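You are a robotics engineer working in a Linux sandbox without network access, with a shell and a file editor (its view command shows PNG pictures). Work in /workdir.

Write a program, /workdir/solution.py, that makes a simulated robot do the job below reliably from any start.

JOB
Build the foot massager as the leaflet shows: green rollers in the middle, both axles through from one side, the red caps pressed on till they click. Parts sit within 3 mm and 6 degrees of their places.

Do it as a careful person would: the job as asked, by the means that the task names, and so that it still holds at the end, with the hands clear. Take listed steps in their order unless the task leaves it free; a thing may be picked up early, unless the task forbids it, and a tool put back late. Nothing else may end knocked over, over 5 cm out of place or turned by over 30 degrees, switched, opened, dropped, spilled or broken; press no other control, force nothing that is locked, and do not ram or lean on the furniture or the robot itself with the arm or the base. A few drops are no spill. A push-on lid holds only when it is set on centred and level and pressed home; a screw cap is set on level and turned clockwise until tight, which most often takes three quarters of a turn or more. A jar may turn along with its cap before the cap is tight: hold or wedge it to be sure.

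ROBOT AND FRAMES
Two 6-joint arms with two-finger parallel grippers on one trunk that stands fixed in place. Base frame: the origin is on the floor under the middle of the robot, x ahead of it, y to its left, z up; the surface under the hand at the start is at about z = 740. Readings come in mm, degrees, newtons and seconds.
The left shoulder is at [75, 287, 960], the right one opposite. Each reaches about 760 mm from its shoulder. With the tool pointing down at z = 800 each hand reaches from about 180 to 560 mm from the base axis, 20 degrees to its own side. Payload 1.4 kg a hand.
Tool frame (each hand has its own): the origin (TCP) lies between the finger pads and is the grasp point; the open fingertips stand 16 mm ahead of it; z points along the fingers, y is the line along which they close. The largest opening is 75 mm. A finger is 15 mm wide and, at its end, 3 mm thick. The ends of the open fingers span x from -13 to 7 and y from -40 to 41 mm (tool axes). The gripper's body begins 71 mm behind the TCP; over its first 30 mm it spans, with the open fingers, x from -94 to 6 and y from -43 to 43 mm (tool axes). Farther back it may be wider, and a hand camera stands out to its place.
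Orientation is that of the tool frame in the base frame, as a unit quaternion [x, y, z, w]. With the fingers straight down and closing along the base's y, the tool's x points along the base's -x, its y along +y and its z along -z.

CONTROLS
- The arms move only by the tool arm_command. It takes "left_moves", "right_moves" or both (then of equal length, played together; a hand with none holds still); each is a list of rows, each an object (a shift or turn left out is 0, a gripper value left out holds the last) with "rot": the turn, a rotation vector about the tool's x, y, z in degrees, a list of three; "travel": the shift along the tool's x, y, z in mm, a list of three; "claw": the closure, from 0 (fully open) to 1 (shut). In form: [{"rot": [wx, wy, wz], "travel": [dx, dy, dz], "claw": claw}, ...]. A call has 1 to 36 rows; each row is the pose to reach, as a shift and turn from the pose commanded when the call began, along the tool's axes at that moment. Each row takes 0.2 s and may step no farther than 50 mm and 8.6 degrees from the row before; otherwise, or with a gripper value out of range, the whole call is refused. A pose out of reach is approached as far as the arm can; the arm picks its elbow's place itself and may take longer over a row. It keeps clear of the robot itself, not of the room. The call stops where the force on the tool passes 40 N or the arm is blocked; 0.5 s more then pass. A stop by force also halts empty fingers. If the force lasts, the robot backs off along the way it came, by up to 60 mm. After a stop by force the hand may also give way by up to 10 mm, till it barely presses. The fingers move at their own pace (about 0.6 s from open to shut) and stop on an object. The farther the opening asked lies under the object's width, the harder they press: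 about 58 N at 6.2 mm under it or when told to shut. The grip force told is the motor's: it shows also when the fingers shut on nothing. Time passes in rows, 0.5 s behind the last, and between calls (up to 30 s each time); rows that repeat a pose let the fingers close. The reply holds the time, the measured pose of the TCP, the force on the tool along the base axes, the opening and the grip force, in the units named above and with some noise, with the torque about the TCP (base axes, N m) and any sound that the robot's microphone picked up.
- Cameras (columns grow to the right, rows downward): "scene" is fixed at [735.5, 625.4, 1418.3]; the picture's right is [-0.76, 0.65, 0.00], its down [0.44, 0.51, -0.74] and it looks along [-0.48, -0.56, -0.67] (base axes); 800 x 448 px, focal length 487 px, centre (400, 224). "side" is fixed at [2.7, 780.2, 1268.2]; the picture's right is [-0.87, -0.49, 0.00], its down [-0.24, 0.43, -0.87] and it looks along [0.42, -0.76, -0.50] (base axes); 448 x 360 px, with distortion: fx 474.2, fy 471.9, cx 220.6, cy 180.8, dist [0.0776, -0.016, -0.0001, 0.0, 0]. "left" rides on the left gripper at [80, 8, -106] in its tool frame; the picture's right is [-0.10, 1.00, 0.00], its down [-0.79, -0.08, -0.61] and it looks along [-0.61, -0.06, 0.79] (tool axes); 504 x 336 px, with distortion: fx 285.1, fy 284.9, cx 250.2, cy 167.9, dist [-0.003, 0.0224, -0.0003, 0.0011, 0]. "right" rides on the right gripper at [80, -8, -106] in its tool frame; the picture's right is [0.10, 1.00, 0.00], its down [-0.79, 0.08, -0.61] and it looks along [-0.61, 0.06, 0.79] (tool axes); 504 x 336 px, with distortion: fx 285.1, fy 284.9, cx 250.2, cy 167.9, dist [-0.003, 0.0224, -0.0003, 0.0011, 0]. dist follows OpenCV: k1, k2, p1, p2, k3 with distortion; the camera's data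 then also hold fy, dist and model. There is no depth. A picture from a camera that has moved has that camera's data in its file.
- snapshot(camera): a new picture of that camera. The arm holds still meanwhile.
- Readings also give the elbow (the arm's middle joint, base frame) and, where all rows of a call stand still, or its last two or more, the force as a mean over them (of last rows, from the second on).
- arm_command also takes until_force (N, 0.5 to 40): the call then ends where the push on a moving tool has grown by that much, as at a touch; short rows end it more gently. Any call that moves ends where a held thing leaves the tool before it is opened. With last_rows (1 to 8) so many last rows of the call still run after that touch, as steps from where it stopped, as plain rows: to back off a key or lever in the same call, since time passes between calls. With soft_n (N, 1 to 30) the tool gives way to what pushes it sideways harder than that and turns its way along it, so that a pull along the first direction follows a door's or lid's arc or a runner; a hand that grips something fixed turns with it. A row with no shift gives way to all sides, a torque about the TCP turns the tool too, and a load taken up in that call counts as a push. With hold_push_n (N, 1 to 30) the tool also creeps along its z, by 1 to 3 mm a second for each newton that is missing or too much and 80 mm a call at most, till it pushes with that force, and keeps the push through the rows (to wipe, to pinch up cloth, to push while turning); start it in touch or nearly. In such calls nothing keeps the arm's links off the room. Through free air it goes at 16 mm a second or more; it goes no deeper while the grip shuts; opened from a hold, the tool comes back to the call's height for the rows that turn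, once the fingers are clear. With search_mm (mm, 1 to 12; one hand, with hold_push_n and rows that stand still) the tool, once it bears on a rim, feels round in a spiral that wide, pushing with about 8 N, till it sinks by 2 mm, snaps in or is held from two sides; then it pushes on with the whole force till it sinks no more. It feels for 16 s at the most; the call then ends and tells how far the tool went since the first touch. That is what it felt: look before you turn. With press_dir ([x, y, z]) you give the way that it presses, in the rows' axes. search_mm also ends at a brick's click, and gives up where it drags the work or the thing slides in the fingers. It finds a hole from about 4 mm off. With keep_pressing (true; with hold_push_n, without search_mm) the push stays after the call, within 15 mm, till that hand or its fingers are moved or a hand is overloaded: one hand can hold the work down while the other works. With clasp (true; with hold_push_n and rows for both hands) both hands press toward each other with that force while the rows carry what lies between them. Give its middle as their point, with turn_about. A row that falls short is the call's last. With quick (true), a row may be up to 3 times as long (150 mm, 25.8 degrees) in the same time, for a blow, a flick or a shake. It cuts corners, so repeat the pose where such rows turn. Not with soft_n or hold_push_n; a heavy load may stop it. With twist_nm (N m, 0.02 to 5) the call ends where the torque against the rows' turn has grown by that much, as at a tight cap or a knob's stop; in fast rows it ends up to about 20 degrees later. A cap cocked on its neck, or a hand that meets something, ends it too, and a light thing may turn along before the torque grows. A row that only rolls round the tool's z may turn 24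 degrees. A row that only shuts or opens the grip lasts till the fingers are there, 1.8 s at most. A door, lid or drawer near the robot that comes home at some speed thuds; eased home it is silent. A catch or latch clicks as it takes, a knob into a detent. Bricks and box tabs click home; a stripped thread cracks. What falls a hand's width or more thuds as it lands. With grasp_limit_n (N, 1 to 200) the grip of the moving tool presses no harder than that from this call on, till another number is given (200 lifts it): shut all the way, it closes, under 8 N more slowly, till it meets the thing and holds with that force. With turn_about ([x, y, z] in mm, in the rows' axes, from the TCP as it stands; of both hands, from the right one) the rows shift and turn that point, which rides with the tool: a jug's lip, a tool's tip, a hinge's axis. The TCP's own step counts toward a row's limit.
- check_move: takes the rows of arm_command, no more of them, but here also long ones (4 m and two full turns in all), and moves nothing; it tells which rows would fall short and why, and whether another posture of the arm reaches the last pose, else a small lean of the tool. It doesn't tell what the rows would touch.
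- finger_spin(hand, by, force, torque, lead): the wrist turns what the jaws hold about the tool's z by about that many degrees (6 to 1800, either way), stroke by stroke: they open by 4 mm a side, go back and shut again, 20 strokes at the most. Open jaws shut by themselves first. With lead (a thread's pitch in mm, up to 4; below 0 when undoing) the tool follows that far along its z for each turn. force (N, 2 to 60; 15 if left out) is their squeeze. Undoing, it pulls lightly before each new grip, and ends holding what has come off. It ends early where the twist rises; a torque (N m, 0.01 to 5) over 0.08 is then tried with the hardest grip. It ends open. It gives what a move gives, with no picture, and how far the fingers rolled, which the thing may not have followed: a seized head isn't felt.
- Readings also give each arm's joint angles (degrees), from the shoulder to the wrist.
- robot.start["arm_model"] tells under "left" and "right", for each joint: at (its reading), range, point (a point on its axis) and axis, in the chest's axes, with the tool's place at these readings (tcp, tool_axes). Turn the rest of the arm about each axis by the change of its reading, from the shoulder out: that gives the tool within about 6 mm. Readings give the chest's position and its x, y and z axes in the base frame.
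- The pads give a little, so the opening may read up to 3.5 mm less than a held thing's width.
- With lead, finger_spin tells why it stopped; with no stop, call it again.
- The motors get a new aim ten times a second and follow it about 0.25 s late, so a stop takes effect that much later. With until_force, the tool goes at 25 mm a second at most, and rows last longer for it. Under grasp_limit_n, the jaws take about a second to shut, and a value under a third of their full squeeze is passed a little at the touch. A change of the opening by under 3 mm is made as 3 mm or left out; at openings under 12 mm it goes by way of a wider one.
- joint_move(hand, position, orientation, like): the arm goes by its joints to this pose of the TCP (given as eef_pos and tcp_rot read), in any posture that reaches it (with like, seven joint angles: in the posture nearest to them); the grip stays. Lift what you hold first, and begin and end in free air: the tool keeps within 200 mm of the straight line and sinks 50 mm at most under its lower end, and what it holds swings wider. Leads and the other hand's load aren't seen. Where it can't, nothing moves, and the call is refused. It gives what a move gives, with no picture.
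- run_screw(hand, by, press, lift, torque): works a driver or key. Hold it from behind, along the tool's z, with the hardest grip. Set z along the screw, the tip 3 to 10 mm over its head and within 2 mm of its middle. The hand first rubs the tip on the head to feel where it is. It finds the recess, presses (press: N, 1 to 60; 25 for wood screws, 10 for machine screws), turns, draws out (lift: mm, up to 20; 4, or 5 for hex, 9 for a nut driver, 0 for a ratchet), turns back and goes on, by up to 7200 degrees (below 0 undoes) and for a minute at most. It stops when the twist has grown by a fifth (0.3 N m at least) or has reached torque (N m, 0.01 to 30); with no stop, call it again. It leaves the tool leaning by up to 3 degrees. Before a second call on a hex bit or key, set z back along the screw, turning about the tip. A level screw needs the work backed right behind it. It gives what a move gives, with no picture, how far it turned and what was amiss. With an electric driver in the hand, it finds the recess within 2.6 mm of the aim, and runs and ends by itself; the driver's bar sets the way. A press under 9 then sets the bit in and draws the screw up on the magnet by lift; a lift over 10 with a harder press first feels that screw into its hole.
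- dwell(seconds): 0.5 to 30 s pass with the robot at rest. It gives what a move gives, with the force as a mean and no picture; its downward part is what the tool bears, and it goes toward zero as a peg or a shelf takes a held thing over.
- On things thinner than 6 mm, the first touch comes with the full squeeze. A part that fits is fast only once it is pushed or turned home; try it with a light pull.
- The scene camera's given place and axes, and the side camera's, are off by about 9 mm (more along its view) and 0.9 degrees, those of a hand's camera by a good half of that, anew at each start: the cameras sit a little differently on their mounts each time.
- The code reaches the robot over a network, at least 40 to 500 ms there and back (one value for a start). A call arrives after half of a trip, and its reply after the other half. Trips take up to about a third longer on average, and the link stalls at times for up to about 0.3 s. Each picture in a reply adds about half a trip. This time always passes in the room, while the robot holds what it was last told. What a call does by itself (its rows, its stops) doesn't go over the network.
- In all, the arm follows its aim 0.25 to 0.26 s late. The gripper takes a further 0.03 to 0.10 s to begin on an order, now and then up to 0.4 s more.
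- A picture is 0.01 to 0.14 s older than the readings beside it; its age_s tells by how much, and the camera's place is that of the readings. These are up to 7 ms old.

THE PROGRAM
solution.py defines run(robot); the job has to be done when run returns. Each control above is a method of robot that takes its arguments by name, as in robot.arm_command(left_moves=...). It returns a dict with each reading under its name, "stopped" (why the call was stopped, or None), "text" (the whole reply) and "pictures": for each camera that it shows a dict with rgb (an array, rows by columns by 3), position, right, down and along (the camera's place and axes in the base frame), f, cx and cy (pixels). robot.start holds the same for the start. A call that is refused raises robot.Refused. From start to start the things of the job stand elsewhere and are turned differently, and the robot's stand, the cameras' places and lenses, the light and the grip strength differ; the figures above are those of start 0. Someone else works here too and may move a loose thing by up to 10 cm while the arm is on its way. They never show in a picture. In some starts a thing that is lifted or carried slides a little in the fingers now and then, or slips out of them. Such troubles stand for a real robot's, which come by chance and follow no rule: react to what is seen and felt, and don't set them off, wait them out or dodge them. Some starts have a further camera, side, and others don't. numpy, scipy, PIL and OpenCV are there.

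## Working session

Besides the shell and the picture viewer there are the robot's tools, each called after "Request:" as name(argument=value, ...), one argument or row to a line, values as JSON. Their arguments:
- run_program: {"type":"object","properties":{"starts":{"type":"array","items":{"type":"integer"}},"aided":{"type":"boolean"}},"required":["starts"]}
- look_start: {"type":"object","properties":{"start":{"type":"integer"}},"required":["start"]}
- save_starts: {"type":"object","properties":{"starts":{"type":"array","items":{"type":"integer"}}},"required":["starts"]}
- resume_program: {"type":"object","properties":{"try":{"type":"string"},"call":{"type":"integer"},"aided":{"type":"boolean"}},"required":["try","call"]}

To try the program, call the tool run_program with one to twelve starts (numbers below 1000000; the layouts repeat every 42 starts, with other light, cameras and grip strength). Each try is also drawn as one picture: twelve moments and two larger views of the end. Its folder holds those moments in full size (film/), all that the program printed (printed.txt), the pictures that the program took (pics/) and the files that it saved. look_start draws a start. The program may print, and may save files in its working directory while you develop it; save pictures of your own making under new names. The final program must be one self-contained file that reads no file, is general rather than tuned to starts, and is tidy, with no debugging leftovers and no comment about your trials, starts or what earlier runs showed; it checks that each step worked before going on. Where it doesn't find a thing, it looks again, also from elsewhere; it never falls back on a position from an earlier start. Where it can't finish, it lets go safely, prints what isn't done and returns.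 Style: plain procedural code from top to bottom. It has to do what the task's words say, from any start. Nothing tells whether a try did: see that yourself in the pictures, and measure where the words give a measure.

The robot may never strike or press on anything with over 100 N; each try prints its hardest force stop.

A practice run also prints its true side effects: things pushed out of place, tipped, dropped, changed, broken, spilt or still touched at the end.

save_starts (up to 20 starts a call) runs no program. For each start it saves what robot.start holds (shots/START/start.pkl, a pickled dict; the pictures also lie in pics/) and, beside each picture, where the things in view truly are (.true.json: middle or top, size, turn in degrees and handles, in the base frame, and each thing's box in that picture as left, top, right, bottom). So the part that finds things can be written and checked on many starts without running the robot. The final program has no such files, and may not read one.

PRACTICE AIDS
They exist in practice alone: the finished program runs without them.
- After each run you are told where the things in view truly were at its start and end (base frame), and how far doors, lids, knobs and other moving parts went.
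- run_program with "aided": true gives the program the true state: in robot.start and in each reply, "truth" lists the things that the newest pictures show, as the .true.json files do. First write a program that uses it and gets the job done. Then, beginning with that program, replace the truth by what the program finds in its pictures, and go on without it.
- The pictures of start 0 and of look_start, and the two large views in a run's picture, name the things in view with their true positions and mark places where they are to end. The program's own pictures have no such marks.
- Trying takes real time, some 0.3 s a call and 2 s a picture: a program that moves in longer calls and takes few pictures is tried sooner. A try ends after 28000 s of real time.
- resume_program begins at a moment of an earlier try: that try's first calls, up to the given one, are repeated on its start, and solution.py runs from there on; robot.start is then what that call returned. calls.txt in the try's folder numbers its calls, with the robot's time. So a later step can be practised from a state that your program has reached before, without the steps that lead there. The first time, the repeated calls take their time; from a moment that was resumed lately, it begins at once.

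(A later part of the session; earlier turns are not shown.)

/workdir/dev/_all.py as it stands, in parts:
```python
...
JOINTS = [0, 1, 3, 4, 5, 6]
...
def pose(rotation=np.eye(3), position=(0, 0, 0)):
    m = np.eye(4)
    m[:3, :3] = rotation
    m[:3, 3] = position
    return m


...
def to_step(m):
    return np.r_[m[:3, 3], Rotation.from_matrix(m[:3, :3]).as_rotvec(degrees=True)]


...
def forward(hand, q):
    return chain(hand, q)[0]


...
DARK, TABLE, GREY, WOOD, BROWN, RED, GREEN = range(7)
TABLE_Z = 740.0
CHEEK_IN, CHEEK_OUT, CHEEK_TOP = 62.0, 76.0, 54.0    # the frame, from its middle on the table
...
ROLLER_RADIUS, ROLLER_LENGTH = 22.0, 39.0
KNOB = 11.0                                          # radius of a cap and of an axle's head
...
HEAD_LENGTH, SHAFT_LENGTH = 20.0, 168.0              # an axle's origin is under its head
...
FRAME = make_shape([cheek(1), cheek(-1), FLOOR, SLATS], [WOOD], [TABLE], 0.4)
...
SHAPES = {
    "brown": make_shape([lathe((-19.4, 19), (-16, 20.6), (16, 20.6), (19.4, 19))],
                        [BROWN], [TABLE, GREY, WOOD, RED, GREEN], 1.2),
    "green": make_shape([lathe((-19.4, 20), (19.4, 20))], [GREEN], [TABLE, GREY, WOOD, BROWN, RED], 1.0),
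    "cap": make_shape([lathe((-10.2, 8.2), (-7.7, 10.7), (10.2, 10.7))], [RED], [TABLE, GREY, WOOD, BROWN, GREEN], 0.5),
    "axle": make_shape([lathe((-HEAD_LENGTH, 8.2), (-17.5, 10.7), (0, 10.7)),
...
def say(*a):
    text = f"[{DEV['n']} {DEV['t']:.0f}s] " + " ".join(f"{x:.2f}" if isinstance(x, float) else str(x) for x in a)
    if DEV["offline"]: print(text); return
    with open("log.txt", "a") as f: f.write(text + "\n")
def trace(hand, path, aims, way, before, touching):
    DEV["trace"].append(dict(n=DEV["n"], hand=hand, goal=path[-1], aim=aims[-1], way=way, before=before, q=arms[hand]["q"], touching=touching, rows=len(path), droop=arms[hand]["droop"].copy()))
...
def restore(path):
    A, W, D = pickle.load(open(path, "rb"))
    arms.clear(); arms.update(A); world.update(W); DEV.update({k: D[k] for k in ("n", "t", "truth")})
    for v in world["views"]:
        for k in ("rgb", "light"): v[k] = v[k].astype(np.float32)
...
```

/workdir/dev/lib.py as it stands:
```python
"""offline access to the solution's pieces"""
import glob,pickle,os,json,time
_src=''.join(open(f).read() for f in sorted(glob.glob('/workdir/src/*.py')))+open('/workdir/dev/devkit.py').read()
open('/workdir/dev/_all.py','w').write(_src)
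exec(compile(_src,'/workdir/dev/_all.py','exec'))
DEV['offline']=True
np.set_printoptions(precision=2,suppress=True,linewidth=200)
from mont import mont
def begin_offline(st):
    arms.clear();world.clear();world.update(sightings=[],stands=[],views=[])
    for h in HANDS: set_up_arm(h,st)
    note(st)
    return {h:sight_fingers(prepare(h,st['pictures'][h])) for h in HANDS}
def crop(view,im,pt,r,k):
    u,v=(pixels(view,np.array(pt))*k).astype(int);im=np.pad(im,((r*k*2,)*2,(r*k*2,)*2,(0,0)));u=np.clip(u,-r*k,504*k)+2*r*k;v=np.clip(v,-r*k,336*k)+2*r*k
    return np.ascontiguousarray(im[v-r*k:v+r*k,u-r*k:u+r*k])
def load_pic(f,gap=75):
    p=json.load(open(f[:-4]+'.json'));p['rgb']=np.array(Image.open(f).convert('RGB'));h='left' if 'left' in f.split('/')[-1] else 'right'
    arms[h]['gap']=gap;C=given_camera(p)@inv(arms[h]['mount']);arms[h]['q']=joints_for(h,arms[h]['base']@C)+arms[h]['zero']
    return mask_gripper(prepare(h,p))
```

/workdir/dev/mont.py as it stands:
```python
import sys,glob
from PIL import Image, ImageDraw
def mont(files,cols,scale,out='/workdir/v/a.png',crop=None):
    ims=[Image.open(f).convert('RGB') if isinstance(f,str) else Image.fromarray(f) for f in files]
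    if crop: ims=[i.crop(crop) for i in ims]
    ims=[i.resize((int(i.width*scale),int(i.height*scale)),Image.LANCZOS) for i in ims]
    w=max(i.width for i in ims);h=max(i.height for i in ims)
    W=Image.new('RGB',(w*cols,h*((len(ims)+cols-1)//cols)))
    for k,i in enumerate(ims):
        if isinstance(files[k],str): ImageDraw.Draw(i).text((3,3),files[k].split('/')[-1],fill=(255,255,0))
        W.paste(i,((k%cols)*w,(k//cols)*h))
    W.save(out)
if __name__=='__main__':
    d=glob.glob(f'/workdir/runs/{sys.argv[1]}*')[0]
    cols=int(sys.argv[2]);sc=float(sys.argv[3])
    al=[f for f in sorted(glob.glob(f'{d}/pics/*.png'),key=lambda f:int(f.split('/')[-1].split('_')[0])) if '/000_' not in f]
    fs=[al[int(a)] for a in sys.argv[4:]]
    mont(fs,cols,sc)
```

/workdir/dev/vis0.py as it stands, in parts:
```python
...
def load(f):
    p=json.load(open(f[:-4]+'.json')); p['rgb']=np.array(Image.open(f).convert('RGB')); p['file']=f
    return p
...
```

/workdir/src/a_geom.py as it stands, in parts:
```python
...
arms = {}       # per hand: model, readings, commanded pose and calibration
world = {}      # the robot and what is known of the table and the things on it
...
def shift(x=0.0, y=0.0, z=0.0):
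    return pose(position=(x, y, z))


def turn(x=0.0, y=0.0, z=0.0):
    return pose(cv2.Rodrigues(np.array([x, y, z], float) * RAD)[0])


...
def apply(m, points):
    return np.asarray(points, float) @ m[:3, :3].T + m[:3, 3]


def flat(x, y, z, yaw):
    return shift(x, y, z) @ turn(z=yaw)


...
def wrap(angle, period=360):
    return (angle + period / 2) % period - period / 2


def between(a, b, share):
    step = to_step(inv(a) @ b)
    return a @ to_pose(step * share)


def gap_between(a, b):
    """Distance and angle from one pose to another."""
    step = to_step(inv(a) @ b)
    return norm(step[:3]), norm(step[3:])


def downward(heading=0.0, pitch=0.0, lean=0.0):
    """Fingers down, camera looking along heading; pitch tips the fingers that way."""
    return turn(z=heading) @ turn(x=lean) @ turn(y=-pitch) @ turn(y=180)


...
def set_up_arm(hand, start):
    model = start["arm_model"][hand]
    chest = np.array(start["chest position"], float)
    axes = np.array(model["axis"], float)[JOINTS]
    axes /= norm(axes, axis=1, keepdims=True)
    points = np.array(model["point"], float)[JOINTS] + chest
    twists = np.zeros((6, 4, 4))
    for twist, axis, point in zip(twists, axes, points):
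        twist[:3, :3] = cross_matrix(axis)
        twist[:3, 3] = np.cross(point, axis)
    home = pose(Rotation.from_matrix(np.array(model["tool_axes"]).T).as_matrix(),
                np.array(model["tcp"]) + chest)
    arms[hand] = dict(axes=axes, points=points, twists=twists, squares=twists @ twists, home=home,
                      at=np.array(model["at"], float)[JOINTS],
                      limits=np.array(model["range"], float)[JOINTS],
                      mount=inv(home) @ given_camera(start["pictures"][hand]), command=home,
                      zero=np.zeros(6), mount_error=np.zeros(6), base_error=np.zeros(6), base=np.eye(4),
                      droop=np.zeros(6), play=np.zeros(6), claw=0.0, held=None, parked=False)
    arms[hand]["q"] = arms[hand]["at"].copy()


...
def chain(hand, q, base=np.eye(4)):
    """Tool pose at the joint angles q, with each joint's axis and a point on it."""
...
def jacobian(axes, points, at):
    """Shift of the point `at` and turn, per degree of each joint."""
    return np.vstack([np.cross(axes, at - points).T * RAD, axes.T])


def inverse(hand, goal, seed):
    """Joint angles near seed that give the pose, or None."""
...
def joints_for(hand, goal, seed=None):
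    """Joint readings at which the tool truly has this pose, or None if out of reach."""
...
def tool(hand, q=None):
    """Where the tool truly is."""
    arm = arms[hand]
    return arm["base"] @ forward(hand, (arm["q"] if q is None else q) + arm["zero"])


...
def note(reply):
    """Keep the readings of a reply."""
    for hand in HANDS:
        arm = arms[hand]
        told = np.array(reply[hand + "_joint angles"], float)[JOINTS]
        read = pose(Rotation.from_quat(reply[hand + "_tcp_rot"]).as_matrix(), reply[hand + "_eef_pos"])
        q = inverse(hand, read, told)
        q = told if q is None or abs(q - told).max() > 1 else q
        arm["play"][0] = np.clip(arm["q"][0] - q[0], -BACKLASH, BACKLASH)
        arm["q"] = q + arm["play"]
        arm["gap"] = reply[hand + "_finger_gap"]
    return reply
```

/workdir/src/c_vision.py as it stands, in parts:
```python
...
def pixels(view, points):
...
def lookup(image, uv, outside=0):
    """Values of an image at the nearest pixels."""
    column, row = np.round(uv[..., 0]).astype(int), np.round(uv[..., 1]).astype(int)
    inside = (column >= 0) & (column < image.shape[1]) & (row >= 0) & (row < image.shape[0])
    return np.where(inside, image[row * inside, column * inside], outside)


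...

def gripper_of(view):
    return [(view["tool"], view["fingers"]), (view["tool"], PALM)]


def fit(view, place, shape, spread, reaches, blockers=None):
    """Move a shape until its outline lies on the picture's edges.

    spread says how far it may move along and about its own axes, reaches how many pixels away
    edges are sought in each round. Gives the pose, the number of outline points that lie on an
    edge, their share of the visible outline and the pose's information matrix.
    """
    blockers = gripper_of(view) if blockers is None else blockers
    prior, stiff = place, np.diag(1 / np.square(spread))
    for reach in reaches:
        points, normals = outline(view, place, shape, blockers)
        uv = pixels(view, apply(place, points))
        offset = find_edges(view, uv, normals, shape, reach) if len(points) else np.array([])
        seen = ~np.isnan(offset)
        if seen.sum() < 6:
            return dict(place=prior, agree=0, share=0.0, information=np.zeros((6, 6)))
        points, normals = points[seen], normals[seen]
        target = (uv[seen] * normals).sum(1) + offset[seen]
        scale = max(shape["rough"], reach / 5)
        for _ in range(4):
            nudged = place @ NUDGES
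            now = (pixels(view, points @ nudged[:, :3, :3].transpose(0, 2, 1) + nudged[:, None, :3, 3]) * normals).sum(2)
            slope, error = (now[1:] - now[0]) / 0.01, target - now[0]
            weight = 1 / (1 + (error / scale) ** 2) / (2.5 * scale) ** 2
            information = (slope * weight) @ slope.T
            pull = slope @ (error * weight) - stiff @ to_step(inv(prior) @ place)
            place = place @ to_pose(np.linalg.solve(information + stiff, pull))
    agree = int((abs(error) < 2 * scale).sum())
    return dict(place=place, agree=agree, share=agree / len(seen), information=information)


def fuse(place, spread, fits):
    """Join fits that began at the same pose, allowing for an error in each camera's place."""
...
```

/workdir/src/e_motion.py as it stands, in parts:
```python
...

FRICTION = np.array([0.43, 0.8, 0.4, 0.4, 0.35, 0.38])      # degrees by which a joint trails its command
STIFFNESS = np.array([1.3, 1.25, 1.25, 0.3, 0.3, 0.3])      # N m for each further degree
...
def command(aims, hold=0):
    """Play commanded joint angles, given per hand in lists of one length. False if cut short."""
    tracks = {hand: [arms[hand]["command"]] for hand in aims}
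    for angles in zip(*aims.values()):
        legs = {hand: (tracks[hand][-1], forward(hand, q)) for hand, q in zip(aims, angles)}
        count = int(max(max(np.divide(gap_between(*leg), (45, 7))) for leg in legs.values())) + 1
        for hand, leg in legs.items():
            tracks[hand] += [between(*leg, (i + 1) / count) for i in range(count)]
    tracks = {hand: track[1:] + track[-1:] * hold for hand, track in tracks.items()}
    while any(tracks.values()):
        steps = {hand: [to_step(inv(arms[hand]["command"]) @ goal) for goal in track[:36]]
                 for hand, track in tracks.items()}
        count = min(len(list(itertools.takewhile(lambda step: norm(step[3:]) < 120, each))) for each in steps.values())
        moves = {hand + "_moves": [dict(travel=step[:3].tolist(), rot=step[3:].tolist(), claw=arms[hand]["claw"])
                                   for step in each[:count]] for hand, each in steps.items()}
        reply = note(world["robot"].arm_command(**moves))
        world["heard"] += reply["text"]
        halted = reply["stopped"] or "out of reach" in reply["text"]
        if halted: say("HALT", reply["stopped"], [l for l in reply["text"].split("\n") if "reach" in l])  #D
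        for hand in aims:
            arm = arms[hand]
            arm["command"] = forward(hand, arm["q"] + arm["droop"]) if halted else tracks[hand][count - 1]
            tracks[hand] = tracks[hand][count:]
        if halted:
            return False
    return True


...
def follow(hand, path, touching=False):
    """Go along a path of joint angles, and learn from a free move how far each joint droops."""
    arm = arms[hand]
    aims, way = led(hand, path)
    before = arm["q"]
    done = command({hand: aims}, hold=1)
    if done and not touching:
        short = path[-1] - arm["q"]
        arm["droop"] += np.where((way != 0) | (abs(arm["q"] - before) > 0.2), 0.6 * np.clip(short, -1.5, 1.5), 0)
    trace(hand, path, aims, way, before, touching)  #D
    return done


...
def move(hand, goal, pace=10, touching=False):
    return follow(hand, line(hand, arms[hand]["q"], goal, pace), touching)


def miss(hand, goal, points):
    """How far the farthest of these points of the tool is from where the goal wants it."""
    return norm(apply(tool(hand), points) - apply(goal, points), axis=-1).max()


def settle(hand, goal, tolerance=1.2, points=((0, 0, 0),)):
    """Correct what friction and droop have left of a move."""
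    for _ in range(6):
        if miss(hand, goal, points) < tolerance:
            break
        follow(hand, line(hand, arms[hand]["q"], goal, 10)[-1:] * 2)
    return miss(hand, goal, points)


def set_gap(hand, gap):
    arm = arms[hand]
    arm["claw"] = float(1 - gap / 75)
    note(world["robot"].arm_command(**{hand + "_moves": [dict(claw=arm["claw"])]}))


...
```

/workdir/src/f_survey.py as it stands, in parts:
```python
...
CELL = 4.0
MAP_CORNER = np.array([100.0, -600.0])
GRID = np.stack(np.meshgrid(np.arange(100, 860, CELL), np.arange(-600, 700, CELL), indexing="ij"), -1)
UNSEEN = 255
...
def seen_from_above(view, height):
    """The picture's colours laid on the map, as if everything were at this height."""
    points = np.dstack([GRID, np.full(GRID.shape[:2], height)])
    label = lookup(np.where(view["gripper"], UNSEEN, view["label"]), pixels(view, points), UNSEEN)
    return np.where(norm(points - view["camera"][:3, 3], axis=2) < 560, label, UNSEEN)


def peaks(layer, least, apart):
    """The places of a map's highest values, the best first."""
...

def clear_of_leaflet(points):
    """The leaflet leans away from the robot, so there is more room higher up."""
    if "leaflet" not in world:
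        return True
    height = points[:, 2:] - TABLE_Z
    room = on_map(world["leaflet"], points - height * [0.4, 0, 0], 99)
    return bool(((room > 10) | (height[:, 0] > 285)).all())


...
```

```bash
cd /workdir/dev && cat > t27.py <<'E'
from lib import *
import re
P='../runs/011_start20/state_studied.pkl'
restore(P);D=pickle.load(open(P,'rb'))[2]
R={}
for blk in open('../runs/011_start20/texts.txt').read().split('--- ')[1:]:
    n=int(blk.split('\n')[0]);d={}
    for l in blk.split('\n')[1:]:
        m=re.match(r'([^:]+): (\[.*\])',l)
        if m: d[m[1]]=json.loads(m[2])
    if d:R[n]=d
for t in D['trace']:
    h=t['hand'];r=R[t['n']];q=np.array(r[h+'_joint angles'])[JOINTS]
    read=pose(Rotation.from_quat(r[h+"_tcp_rot"]).as_matrix(), r[h+"_eef_pos"])
    print(h[0],to_step(inv(forward(h,q))@read),'lead',(t['aim']-q),t['way'].astype(int))
print(open('../runs/011_start20/texts.txt').read().split('--- ')[2])
E
OMP_NUM_THREADS=1 python3 t27.py
```

```text
r [-0.1   0.07  0.01  0.01 -0.05  0.01] lead [ 0.32 -0.31  0.21 -0.21 -0.05  0.28] [ 1 -1  1 -1 -1  1]
l [ 0.04  0.11  0.22 -0.06 -0.01  0.03] lead [ 0.25 -0.41  0.23 -0.01  0.39  0.53] [ 1 -1  1 -1  1  1]
l [ 0.23  0.09  0.15 -0.07  0.11 -0.04] lead [ 0.06  0.79 -0.94  0.12 -0.36  0.28] [ 1  1 -1 -1 -1  1]
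l [ 0.02  0.    0.1   0.13 -0.    0.04] lead [-0.11  0.6  -0.73  0.19  0.32 -0.58] [-1  1 -1  1  1 -1]
l [ 0.08 -0.03  0.33 -0.01  0.08 -0.01] lead [-0.32 -0.73  0.35 -0.15  0.2  -0.53] [-1 -1  1 -1  1 -1]
l [ 0.07 -0.26  0.38  0.   -0.04  0.01] lead [ 0.32  0.26  0.05 -1.03 -0.44  0.38] [ 1  1 -1 -1 -1  1]
l [-0.14  0.23  0.12  0.02 -0.01 -0.02] lead [ 0.23  0.51 -0.26 -0.09  0.55  0.31] [ 1  1 -1  1  1  1]
l [ 0.11  0.33  0.12 -0.09  0.   -0.04] lead [-0.29 -0.78  0.51  0.23 -0.45 -0.6 ] [-1 -1  1  1 -1 -1]
r [0.23 0.03 0.38 0.03 0.05 0.1 ] lead [ 0.25 -0.22 -0.52  0.34  0.21  0.21] [ 1 -1 -1  1  0  1]
r [-0.52  0.25  0.16 -0.09 -0.09  0.  ] lead [ 0.33  0.81 -0.85  0.57 -0.3   0.56] [ 1  1 -1  1 -1  1]
r [ 0.04 -0.04  0.33  0.05 -0.01  0.09] lead [-0.26  0.41  0.08 -0.39  0.48 -0.24] [-1  1 -1 -1  1 -1]
r [ 0.13 -0.11  0.6   0.01 -0.06  0.05] lead [-0.35 -0.97  0.56  0.26 -0.34 -0.58] [-1 -1  1  1 -1 -1]
r [ 0.16  0.06  0.28 -0.02  0.02 -0.06] lead [-0.35  0.66 -0.46 -0.41  0.17 -0.43] [-1  1 -1 -1  1 -1]
r [ 0.04  0.06  0.06  0.07 -0.07 -0.05] lead [ 0.27  1.41 -1.81  1.08  0.35  0.53] [ 1  1 -1  1  1  1]
r [-0.14  0.15  0.7   0.02  0.02 -0.01] lead [ 0.31  0.76 -0.4   0.21 -0.29  0.64] [ 1  1 -1 -1 -1  1]
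r [ 0.38  0.14  0.05  0.03 -0.02 -0.11] lead [ 0.29 -1.16  0.95 -1.08  0.43 -0.57] [ 1 -1  1 -1  1 -1]
r [-0.07  0.22  0.49 -0.1  -0.01  0.09] lead [-0.35  2.19 -2.95  1.63 -0.58 -0.26] [-1  1 -1  1 -1 -1]
r [-0.3   0.41  0.32 -0.1  -0.15  0.05] lead [ 0.22 -0.91  0.13 -0.32  0.05 -0.67] [ 1 -1  1 -1  1 -1]
r [-0.11 -0.12  0.05  0.03  0.    0.04] lead [-0.29  0.58 -0.29  0.36 -0.36 -0.41] [-1  1 -1  1 -1 -1]
r [-0.08 -0.19  0.35  0.02 -0.04 -0.02] lead [-0.36  1.24 -4.48 10.8  -0.68 -0.49] [-1  1 -1  1 -1 -1]
r [-0.2  -0.33  0.23  0.07  0.06  0.02] lead [ 0.09 -0.56 -5.78 10.59 -1.86  0.14] [ 1 -1  1 -1  1 -1]
1
t: 2.6
left_eef_pos: [276.9, 441.5, 969.7]
left_tcp_rot: [-0.002, 1.0, 0.006, 0.0]
left_force: [-0.1, 0.5, -0.1]
left_wrist_torque: [0.01, -0.02, -0.01]
left_finger_gap: 75.0
left_finger_force: 0.0
left_joint angles: [-28.1, 5.2, 0.0, 101.5, 73.0, 90.6, -27.9]
left_elbow: [98.9, 321.1, 1222.9]
right_eef_pos: [270.4, -328.6, 920.8]
right_tcp_rot: [0.0, 1.0, 0.002, 0.005]
right_force: [1.8, -1.0, 1.8]
right_wrist_torque: [0.02, 0.05, 0.01]
right_finger_gap: 75.0
right_finger_force: 0.1
right_joint angles: [-6.6, -2.3, 0.0, 120.4, 61.4, 89.7, -6.6]
right_elbow: [68.9, -300.9, 1224.0]
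right joints allow a turn about the tool's z of: [130.0, -120.0]
chest position: [0.0, -0.1, 960.2]
chest axes: [[1.0, 0.0, 0.0], [0.0, 1.0, 0.0], [0.0, 0.0, 1.0]]
```

```bash
cd /workdir && python3 - <<'E'
def sub(f,a,b,n=1):
    s=open(f).read(); assert s.count(a)>=1,(f,a); open(f,'w').write(s.replace(a,b) if n==0 else s.replace(a,b,n))
sub('src/a_geom.py','''        told = np.array(reply[hand + "_joint angles"], float)[JOINTS]
        read = pose(Rotation.from_quat(reply[hand + "_tcp_rot"]).as_matrix(), reply[hand + "_eef_pos"])
        q = inverse(hand, read, told)
        q = told if q is None or abs(q - told).max() > 1 else q
''','''        q = np.array(reply[hand + "_joint angles"], float)[JOINTS]
        now, axes, points = chain(hand, q)
        q += np.linalg.pinv(jacobian(axes, points, now[:3, 3])[:3]) @ (reply[hand + "_eef_pos"] - now[:3, 3])
''')
sub('src/a_geom.py','''    arms[hand]["q"] = arms[hand]["at"].copy()
''','''    arms[hand].update(q=arms[hand]["at"].copy(), aim=arms[hand]["at"].copy())
''')
sub('src/a_geom.py','''def downward(''','''def level(m):
    """The pose turned about its own x until its y is horizontal and its z points up."""
    across = np.cross((0, 0, 1), m[:3, 0])
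    if norm(across) < 0.1:
        return m
    across /= norm(across)
    return pose(np.column_stack([m[:3, 0], across, np.cross(m[:3, 0], across)]), m[:3, 3])


def downward(''')
sub('src/c_vision.py','''    edge, their share of the visible outline and the pose's information matrix.
''','''    edge, their share beside those that the colours contradict and the pose's information matrix.
''')
sub('src/c_vision.py','''        seen = ~np.isnan(offset)
''','''        seen = ~np.isnan(offset)
        wrong = (np.isin(lookup(view["label"], uv - 3 * normals), shape["outside"])
                 | np.isin(lookup(view["label"], uv + 4 * normals), shape["inside"]))
''')
sub('src/c_vision.py','''    agree = int((abs(error) < 2 * scale).sum())
    return dict(place=place, agree=agree, share=agree / len(seen), information=information)
''','''    near = abs(error) < 2 * scale
    wrong[seen] = ~near
    return dict(place=place, agree=near.sum(), share=near.sum() / (near.sum() + wrong.sum()), information=information)
''')
sub('src/c_vision.py','''def gripper_of(view):''','''def clearance(points, bodies):
    """Roughly the least distance from these points to the posed shapes."""
    least = 50.0
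    for place, shape in bodies:
        local = apply(inv(place), points)
        for corners, planes in shape["solids"]:
            near = local[((local > corners.min(0) - least) & (local < corners.max(0) + least)).all(1)]
            least = (near @ planes[:, :3].T + planes[:, 3]).max(1).min(initial=max(least, 0))
            if least <= 0:
                return 0.0
    return least


def gripper_of(view):''')
s=open('src/e_motion.py').read()
a=s.index('def settle(');b=s.index('def set_gap(')
s=s[:a]+'''def nudged(hand, goal):
    """The command for a pose close by. A joint that goes on keeps the lead that it has needed so far."""
    arm = arms[hand]
    target = line(hand, arm["q"], goal, 50)[-1]
    way = np.sign(target - arm["q"]) * (abs(target - arm["q"]) > 0.04)
    lead = arm["aim"] - arm["droop"] - arm["q"]
    return target + arm["droop"] + np.where(way == 0, lead, way * np.clip(way * lead, 0.7 * FRICTION, FRICTION + 1.5))


def nudge(hand, goal):
    before = arms[hand]["q"]  #D
    done = command({hand: [nudged(hand, goal)]}, hold=1)
    trace(hand, [joints_for(hand, goal, before)], [arms[hand]["aim"]], np.zeros(6), before, None)  #D
    return done


def settle(hand, goal, tolerance=1.0, points=((0, 0, 0),)):
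    """Correct what friction and droop have left of a move."""
    errors = [miss(hand, goal, points)]  #D
    for _ in range(7):
        if miss(hand, goal, points) < tolerance:
            break
        nudge(hand, goal)
        errors += [miss(hand, goal, points)]  #D
    say("settle", hand, np.array(errors))  #D


def creep(hand, goal, step=8, lag=5):
    """Go straight to a pose in short, corrected steps. False if something holds the hand up by lag mm."""
    start = tool(hand)
    count = int(gap_between(start, goal)[0] / step) + 1
    for i in range(count):
        place = between(start, goal, (i + 1) / count)
        if not nudge(hand, place) or miss(hand, place, [(0, 0, 0)]) > lag:
            say("creep held up", i, count, tool(hand)[:3, 3] - place[:3, 3])  #D
            return False
        say("   creep", tool(hand)[:3, 3] - place[:3, 3])  #D
    return True


'''+s[b:]
s=s.replace('''            arm["command"] = forward(hand, arm["q"] + arm["droop"]) if halted else tracks[hand][count - 1]
''','''            arm["aim"] = arm["q"] + arm["droop"] if halted else aims[hand][-1]
            arm["command"] = forward(hand, arm["aim"]) if halted else tracks[hand][count - 1]
''')
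s=s.replace('''np.where((way != 0) | (abs(arm["q"] - before) > 0.2), 0.6 * np.clip(short, -1.5, 1.5), 0)''','''0.3 * np.clip(short, -1.5, 1.5) * (abs(arm["q"] - before) > 1)''')
s=s.replace('FRICTION = np.array([0.43, 0.8, 0.4, 0.4, 0.35, 0.38])  ','FRICTION = np.array([0.43, 0.7, 0.5, 0.35, 0.38, 0.38]) ')
open('src/e_motion.py','w').write(s)

s=open('src/f_survey.py').read()
a=s.index('def clear_of_leaflet(')
s=s[:a]+'''def distance_to(cells):
    return ndimage.distance_transform_edt(~cells) * CELL - CELL / 2


def map_table(doubt):
    """Maps of the distance to the bare table's end, to the tray and rack, and to the leaflet."""
    labels = np.array([seen_from_above(view, TABLE_Z) for view in world["views"]])
    seen = np.maximum((labels != UNSEEN).sum(0), 1)
    bare = ndimage.binary_opening((labels == TABLE).sum(0) > seen / 5, np.ones((3, 3)))
    if "frame" in world:
        local = apply(inv(world["frame"]), np.dstack([GRID, np.full(GRID.shape[:2], TABLE_Z)]))
        bare |= (abs(local[..., :2]) < CHEEK_OUT + 14).all(2) & ((labels == TABLE).any(0) | (abs(local[..., :2]) < CHEEK_OUT + 4).all(2))
    paper = cv2.blur(np.isin(labels, (GREY, DARK)).sum(0) / seen * ~bare, (13, 13)) > 0.5
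    paper = ndimage.binary_dilation(paper & (np.cumsum(bare, 0) > 15), iterations=3) & ~bare
    behind = np.cumsum(paper, 0) > 0
    wooden = np.isin(labels, (WOOD, BROWN, RED, GREEN)).sum(0) > seen / 2
    world["room"] = distance_to(~bare | behind)
    world["stock"] = distance_to(ndimage.binary_opening(wooden & ~bare & ~behind, np.ones((2, 2))))
    world["leaflet"] = distance_to(behind) - doubt


'''+s[a:].rstrip()+'\n\n\n'
open('src/f_survey.py','w').write(s)
E
cat > src/g_parts.py <<'E'
# ---------------------------------------------------------------- finding the parts

COLOUR = {"brown": BROWN, "green": GREEN, "cap": RED, "axle": DARK}
RADIUS = {"brown": ROLLER_RADIUS, "green": ROLLER_RADIUS, "cap": KNOB, "axle": KNOB}
LOOSE = [8, 8, 5, 0.01, 5, 12]        # how far a part may be from a first guess


def place_of(part):
    return world["frame"] @ part["seat"] if "seat" in part else part["place"]


def things(but=None):
    """The frame and the parts that aren't in a hand, as posed shapes."""
    parts = [(place_of(part), SHAPES[part["kind"]]) for part in world["parts"] if part is not but]
    return [(world["frame"], FRAME)] + parts


def shows(view, point):
    uv = pixels(view, point)
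    return lookup(~view["gripper"], uv, False) and norm(point - view["camera"][:3, 3]) < 480


def fit_part(views, place, kind, spread, blockers, rounds=([8, 6, 4], [4, 3, 2])):
    """Fit a part in several pictures at once."""
    shape = SHAPES[kind]
    for reaches in rounds:
        fits = [fit(view, place, shape, spread, reaches, gripper_of(view) + blockers) for view in views]
        place = fuse(place, spread, [found for found in fits if found["share"] > 0.4])
    agree = sum(found["agree"] for found in fits)
    share = sum(found["agree"] * found["share"] for found in fits) / max(agree, 1)
    return dict(kind=kind, place=place, agree=agree, share=share,
                sure=sum(found["agree"] >= 12 and found["share"] > 0.55 for found in fits))


def spots_of(views, kind):
    """Points at which the pictures agree on a patch of the part's colour and size."""
    height, size = TABLE_Z + RADIUS[kind] + 7, RADIUS[kind] / CELL
    if kind == "axle":
        views = [dict(view, label=np.where((view["label"] == GREY) & (view["light"] < 0.6), DARK, view["label"]))
                 for view in views]
    labels = np.array([seen_from_above(view, height) for view in views])
    share = (labels == COLOUR[kind]).sum(0) / ((labels != UNSEEN).sum(0) + 0.3)
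    patches = cv2.GaussianBlur(share, (0, 0), 0.5 * size) - 0.9 * cv2.GaussianBlur(share, (0, 0), 1.5 * size)
    patches[world["leaflet"] < 5] = 0
    return [np.r_[spot, height] for spot in peaks(patches, 0.15, 1.6 * RADIUS[kind])]


def shaft_directions(views, head):
    """The two likeliest directions of a shaft from this head."""
    yaws = np.arange(0, 360, 1.5)
    line = [(x, y, 0) for y in (0, 10, -10) for x in range(20, 170, 5)]
    points = np.array([apply(flat(*head, yaw), line) for yaw in yaws])
    score = np.zeros(len(yaws))
    for view in views:
        steel = np.isin(view["label"], (GREY, DARK)) & ~view["gripper"]
        steel = lookup(cv2.dilate(steel.astype(np.uint8), np.ones((3, 3))), pixels(view, points)).reshape(len(yaws), 3, -1)
        score += (steel[:, 0] * (1 - steel[:, 1:].mean(1))).sum(1)
    best = yaws[score.argmax()]
    return best, yaws[np.where(abs(wrap(yaws - best)) > 6, score, -1).argmax()]


def identify(views, kind, spot):
    """The pose of a part near this point, however it lies, or None."""
    views = sorted((view for view in views if shows(view, spot)), key=lambda view: norm(spot - view["camera"][:3, 3]))
    views = [view for view in views if view["hand"] == views[0]["hand"]][:3]
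    if not views:
        return None
    if kind == "axle":
        guesses = [flat(*spot, yaw) @ shift(x=HEAD_LENGTH / 2) for yaw in shaft_directions(views, spot)]
    else:
        guesses = [flat(*spot, yaw) for yaw in range(0, 180, 30)] + [shift(*spot) @ turn(y=-90)]
        guesses += [guess @ turn(z=180) for guess in guesses if kind == "cap"]
    best = max((fit_part(views, guess, kind, LOOSE, things()[:1]) for guess in guesses),
               key=lambda found: found["agree"] * found["share"] ** 2)
    say("   identify", kind, spot, len(views), best["agree"], best["share"], best["sure"], best["place"][:3, 3], best["place"][:3, 0] * 10)  #D
    plausible = -6 < best["place"][2, 3] - TABLE_Z - RADIUS[kind] < 60
    return best if plausible and best["sure"] >= min(2, len(views)) else None


def register(views, kind):
    """Note the loose parts of a kind that these pictures show, in place of those thought to be there."""
    world["parts"] = [part for part in world["parts"] if part["kind"] != kind or "seat" in part
                      or sum(shows(view, part["place"][:3, 3]) for view in views) < 2]
    for spot in spots_of(views, kind):
        found = identify(views, kind, spot)
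        others = [place_of(part)[:3, 3] for part in world["parts"] if part["kind"] == kind]
        if found and all(norm(found["place"][:3, 3] - other) > 1.4 * RADIUS[kind] for other in others):
            world["parts"].append(dict(kind=kind, place=found["place"]))


E
cd dev; cat > t28.py <<'E'
from lib import *
ims=[]
for s in (0,2,20):
    restore(f'../runs/010_start{s}/state_studied.pkl');world['parts']=[]
    if s==20:
        world['views']=[v for i,v in enumerate(world['views']) if i not in (16,19,20)]
    t=time.time();map_table(0);print('map',time.time()-t)
    im=np.zeros(GRID.shape[:2]+(3,),np.uint8);im[world['room']>0]=(60,90,200);im[world['stock']<0]=(240,200,100);im[world['leaflet']<0]=(200,200,200)
    im=cv2.resize(im,None,fx=2,fy=2,interpolation=cv2.INTER_NEAREST)
    for k in SHAPES:
        t=time.time();register(world['views'],k);print(k,time.time()-t)
    for p,sh in things():
        for c,_ in sh['solids']:
            uv=((apply(p,c)[:,:2]-MAP_CORNER)/CELL*2+.5)[:,::-1].round().astype(np.int32)
            cv2.polylines(im,[cv2.convexHull(uv)],True,(255,0,0),1)
    ims.append(im[::-1,::-1].copy())
mont(ims,2,1)
E
OMP_NUM_THREADS=1 python3 t28.py
```

```text
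map 0.3358747959136963
[105 181s]    identify brown [ 340. -308.  769.] 3 137 0.98 3 [ 339.67 -307.42  769.47] [-0.05  9.98 -0.56]
[105 181s]    identify brown [ 416. -164.  769.] 3 139 0.95 3 [ 414.15 -166.15  770.76] [-0.12  9.99  0.34]
[105 181s]    identify brown [ 340. -236.  769.] 3 146 0.99 3 [ 340.24 -237.36  774.5 ] [-0.04  9.99  0.4 ]
[105 181s]    identify brown [ 416. -236.  769.] 3 146 0.99 3 [ 414.15 -235.09  771.56] [-0.37  9.98  0.45]
brown 1.1980412006378174
[105 181s]    identify green [ 416. -308.  769.] 3 137 0.99 3 [ 415.16 -306.18  766.79] [-0.3   9.99 -0.27]
[105 181s]    identify green [ 344. -168.  769.] 3 182 1.00 3 [ 339.93 -168.17  769.91] [-0.04 10.   -0.14]
green 0.7953753471374512
[105 181s]    identify cap [ 280. -208.  758.] 3 79 0.99 3 [ 279.47 -208.83  760.58] [-0.3   9.99 -0.3 ]
[105 181s]    identify cap [ 280. -268.  758.] 3 85 0.99 3 [ 280.77 -268.66  760.93] [-0.12 10.   -0.25]
[105 181s]    identify cap [ 288. -284.  758.] 3 60 1.00 2 [ 283.12 -269.85  759.93] [-0.24  9.99 -0.21]
cap 1.5240387916564941
[105 181s]    identify axle [244. 356. 758.] 3 291 0.79 3 [243.61 346.36 760.34] [-0.15 -9.99 -0.38]
[105 181s]    identify axle [296. 356. 758.] 3 218 0.94 3 [296.95 348.95 760.39] [  0.16 -10.    -0.06]
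[105 181s]    identify axle [100. 292. 758.] 1 0 0.00 0 [ 94.78 283.47 758.  ] [-5.22 -8.53  0.  ]
[105 181s]    identify axle [140. 184. 758.] 1 45 0.40 0 [147.81 199.   756.24] [-0.15 10.   -0.05]
[105 181s]    identify axle [108. 276. 758.] 1 3 0.03 0 [111.83 285.24 758.  ] [3.83 9.24 0.  ]
[105 181s]    identify axle [132. 168. 758.] 1 42 0.42 0 [145.49 180.35 753.63] [-0.01 10.    0.08]
[105 181s]    identify axle [108. 256. 758.] 1 3 0.03 0 [111.34 265.43 758.  ] [3.34 9.43 0.  ]
[105 181s]    identify axle [108. 236. 758.] 1 3 0.03 0 [110.84 245.59 758.  ] [2.84 9.59 0.  ]
[105 181s]    identify axle [148. 200. 758.] 1 48 0.43 0 [148.88 218.98 757.72] [-0.12 10.   -0.03]
[105 181s]    identify axle [108. 216. 758.] 1 6 0.06 0 [110.59 225.66 758.  ] [2.59 9.66 0.  ]
axle 0.6895749568939209
map 0.18918848037719727
[106 169s]    identify brown [ 432. -168.  769.] 3 129 0.90 3 [ 429.32 -171.37  772.5 ] [-1.09  9.91  0.82]
[106 169s]    identify brown [ 356. -316.  769.] 3 123 0.98 3 [ 354.59 -314.36  768.24] [-0.05 10.    0.1 ]
[106 169s]    identify brown [ 352. -244.  769.] 3 129 0.92 3 [ 354.19 -242.9   767.91] [-0.27 10.    0.04]
[106 169s]    identify brown [ 432. -244.  769.] 3 143 0.97 3 [ 430.6  -242.65  770.17] [-0.11 10.    0.01]
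[106 169s]    identify brown [ 356. -280.  769.] 3 0 0.00 0 [ 356. -280.  769.] [10.  0.  0.]
[106 169s]    identify brown [ 436. -204.  769.] 3 24 0.22 0 [ 436. -204.  769.] [-5.    8.66  0.  ]
[106 169s]    identify brown [ 372. -348.  769.] 3 0 0.00 0 [ 372. -348.  769.] [10.  0.  0.]
[106 169s]    identify brown [ 448. -276.  769.] 3 7 0.17 0 [ 448. -276.  769.] [-5.    8.66  0.  ]
brown 1.5413079261779785
[106 169s]    identify green [ 356. -172.  769.] 3 168 1.00 3 [ 354.73 -172.49  769.97] [ 0.39  9.98 -0.4 ]
[106 169s]    identify green [ 432. -320.  769.] 3 125 1.00 3 [ 430.98 -314.27  766.11] [-0.28  9.99  0.19]
[106 169s]    identify green [ 416. -288.  769.] 3 13 0.18 0 [ 416. -288.  769.] [-5.    8.66  0.  ]
[106 169s]    identify green [ 448. -352.  769.] 3 0 0.00 0 [ 448. -352.  769.] [10.  0.  0.]
[106 169s]    identify green [ 372. -204.  769.] 3 0 0.00 0 [ 372. -204.  769.] [10.  0.  0.]
green 0.8458480834960938
[106 169s]    identify cap [ 296. -212.  758.] 3 68 1.00 3 [ 293.68 -207.94  762.56] [ 0.06 -9.99  0.38]
[106 169s]    identify cap [ 296. -272.  758.] 3 77 1.00 3 [ 294.07 -273.52  758.83] [-0.31  9.99  0.26]
[106 169s]    identify cap [ 304. -288.  758.] 3 8 0.28 0 [ 304. -288.  758.] [ -0.   0. -10.]
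[106 169s]    identify cap [ 288. -228.  758.] 3 33 0.90 2 [ 293.09 -209.84  760.7 ] [-0.32  1.54 -9.88]
cap 1.390019416809082
[106 169s]    identify axle [308. 356. 758.] 2 180 0.80 2 [310.74 347.59 756.93] [  0.02 -10.     0.11]
[106 169s]    identify axle [256. 352. 758.] 2 226 0.87 2 [254.83 347.24 756.38] [  0.   -10.     0.16]
[106 169s]    identify axle [144. -44. 758.] 3 81 0.35 0 [155.09 -53.69 755.59] [  0.16 -10.     0.09]
[106 169s]    identify axle [120.  92. 758.] 3 11 0.06 0 [123.83  82.76 758.  ] [ 3.83 -9.24  0.  ]
[106 169s]    identify axle [144.  12. 758.] 3 60 0.30 0 [153.28  19.95 755.81] [ 0.14 10.    0.13]
axle 0.5763363838195801
map 0.15009140968322754
[105 190s]    identify brown [ 544. -284.  769.] 3 152 0.99 3 [ 546.77 -281.82  766.29] [ 0.57  9.98 -0.15]
[105 190s]    identify brown [ 624. -136.  769.] 3 86 0.98 3 [ 628.86 -141.84  767.23] [-0.57  9.98 -0.42]
[105 190s]    identify brown [ 624. -216.  769.] 3 90 0.93 3 [ 624.11 -211.45  765.78] [-0.88  9.95  0.54]
[105 190s]    identify brown [ 540. -208.  769.] 3 129 0.94 3 [ 548.68 -209.02  767.86] [-0.95  9.87  1.32]
[105 190s]    identify brown [ 624. -172.  769.] 2 10 0.50 0 [ 631.1  -164.72  768.74] [-4.04  9.15  0.02]
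[105 190s]    identify brown [ 540. -248.  769.] 3 10 0.16 0 [ 540. -248.  769.] [ 0. 10.  0.]
brown 1.2182323932647705
[105 190s]    identify green [ 548. -140.  769.] 3 144 1.00 3 [ 551.94 -139.5   763.87] [0.28 9.99 0.24]
[105 190s]    identify green [ 620. -284.  769.] 3 131 1.00 3 [ 623.42 -284.76  764.48] [ 0.45  9.99 -0.27]
[105 190s]    identify green [ 564. -172.  769.] 3 0 0.00 0 [ 564. -172.  769.] [10.  0.  0.]
[105 190s]    identify green [ 604. -252.  769.] 3 13 0.25 0 [ 604. -252.  769.] [-5.    8.66  0.  ]
[105 190s]    identify green [ 532. -108.  769.] 3 26 0.31 0 [ 532. -108.  769.] [-8.66  5.    0.  ]
green 0.8567922115325928
[105 190s]    identify cap [ 484. -240.  758.] 3 91 1.00 3 [ 487.37 -239.44  754.44] [0.27 9.99 0.37]
[105 190s]    identify cap [ 488. -180.  758.] 3 79 1.00 3 [ 489.73 -178.36  753.41] [0.36 9.99 0.07]
[105 190s]    identify cap [ 480. -164.  758.] 3 80 1.00 3 [ 489.27 -178.51  753.84] [0.57 9.98 0.1 ]
[105 190s]    identify cap [ 476. -224.  758.] 3 58 0.81 2 [ 485.42 -238.45  756.25] [0.83 9.97 0.04]
cap 1.5909101963043213
[105 190s]    identify axle [136. 112. 758.] 1 0 0.00 0 [146.   112.26 758.  ] [10.    0.26  0.  ]
[105 190s]    identify axle [464. 396. 758.] 3 220 0.89 3 [464.63 385.07 756.05] [-0.35 -9.99 -0.06]
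[105 190s]    identify axle [516. 392. 758.] 3 238 0.87 3 [522.46 384.27 753.6 ] [-0.45 -9.99  0.12]
[105 190s]    identify axle [ 300. -480.  758.] 2 75 0.39 0 [ 305.28 -468.66  758.57] [ 0.31 10.   -0.03]
[105 190s]    identify axle [ 156. -268.  758.] 1 0 0.00 0 [ 155.22 -258.03  758.  ] [-0.78  9.97  0.  ]
[105 190s]    identify axle [120. 104. 758.] 1 0 0.00 0 [129.97 104.78 758.  ] [9.97 0.78 0.  ]
[105 190s]    identify axle [ 300. -332.  758.] 3 114 0.39 0 [ 309.13 -325.74  758.94] [0.21 9.99 0.26]
[105 190s]    identify axle [156. 112. 758.] 1 0 0.00 0 [166.   112.26 758.  ] [10.    0.26  0.  ]
[105 190s]    identify axle [ 300. -460.  758.] 2 73 0.38 0 [ 305.73 -449.75  758.76] [ 0.29 10.    0.04]
[105 190s]    identify axle [ 300. -352.  758.] 3 118 0.40 0 [ 308.56 -343.85  758.66] [ 0.33  9.99 -0.12]
[105 190s]    identify axle [248. 428. 758.] 1 0 0.00 0 [244.42 418.66 758.  ] [-3.58 -9.34  0.  ]
[105 190s]    identify axle [ 272. -280.  758.] 3 13 0.05 0 [ 274.84 -270.41  758.  ] [2.84 9.59 0.  ]
axle 1.0386464595794678
```

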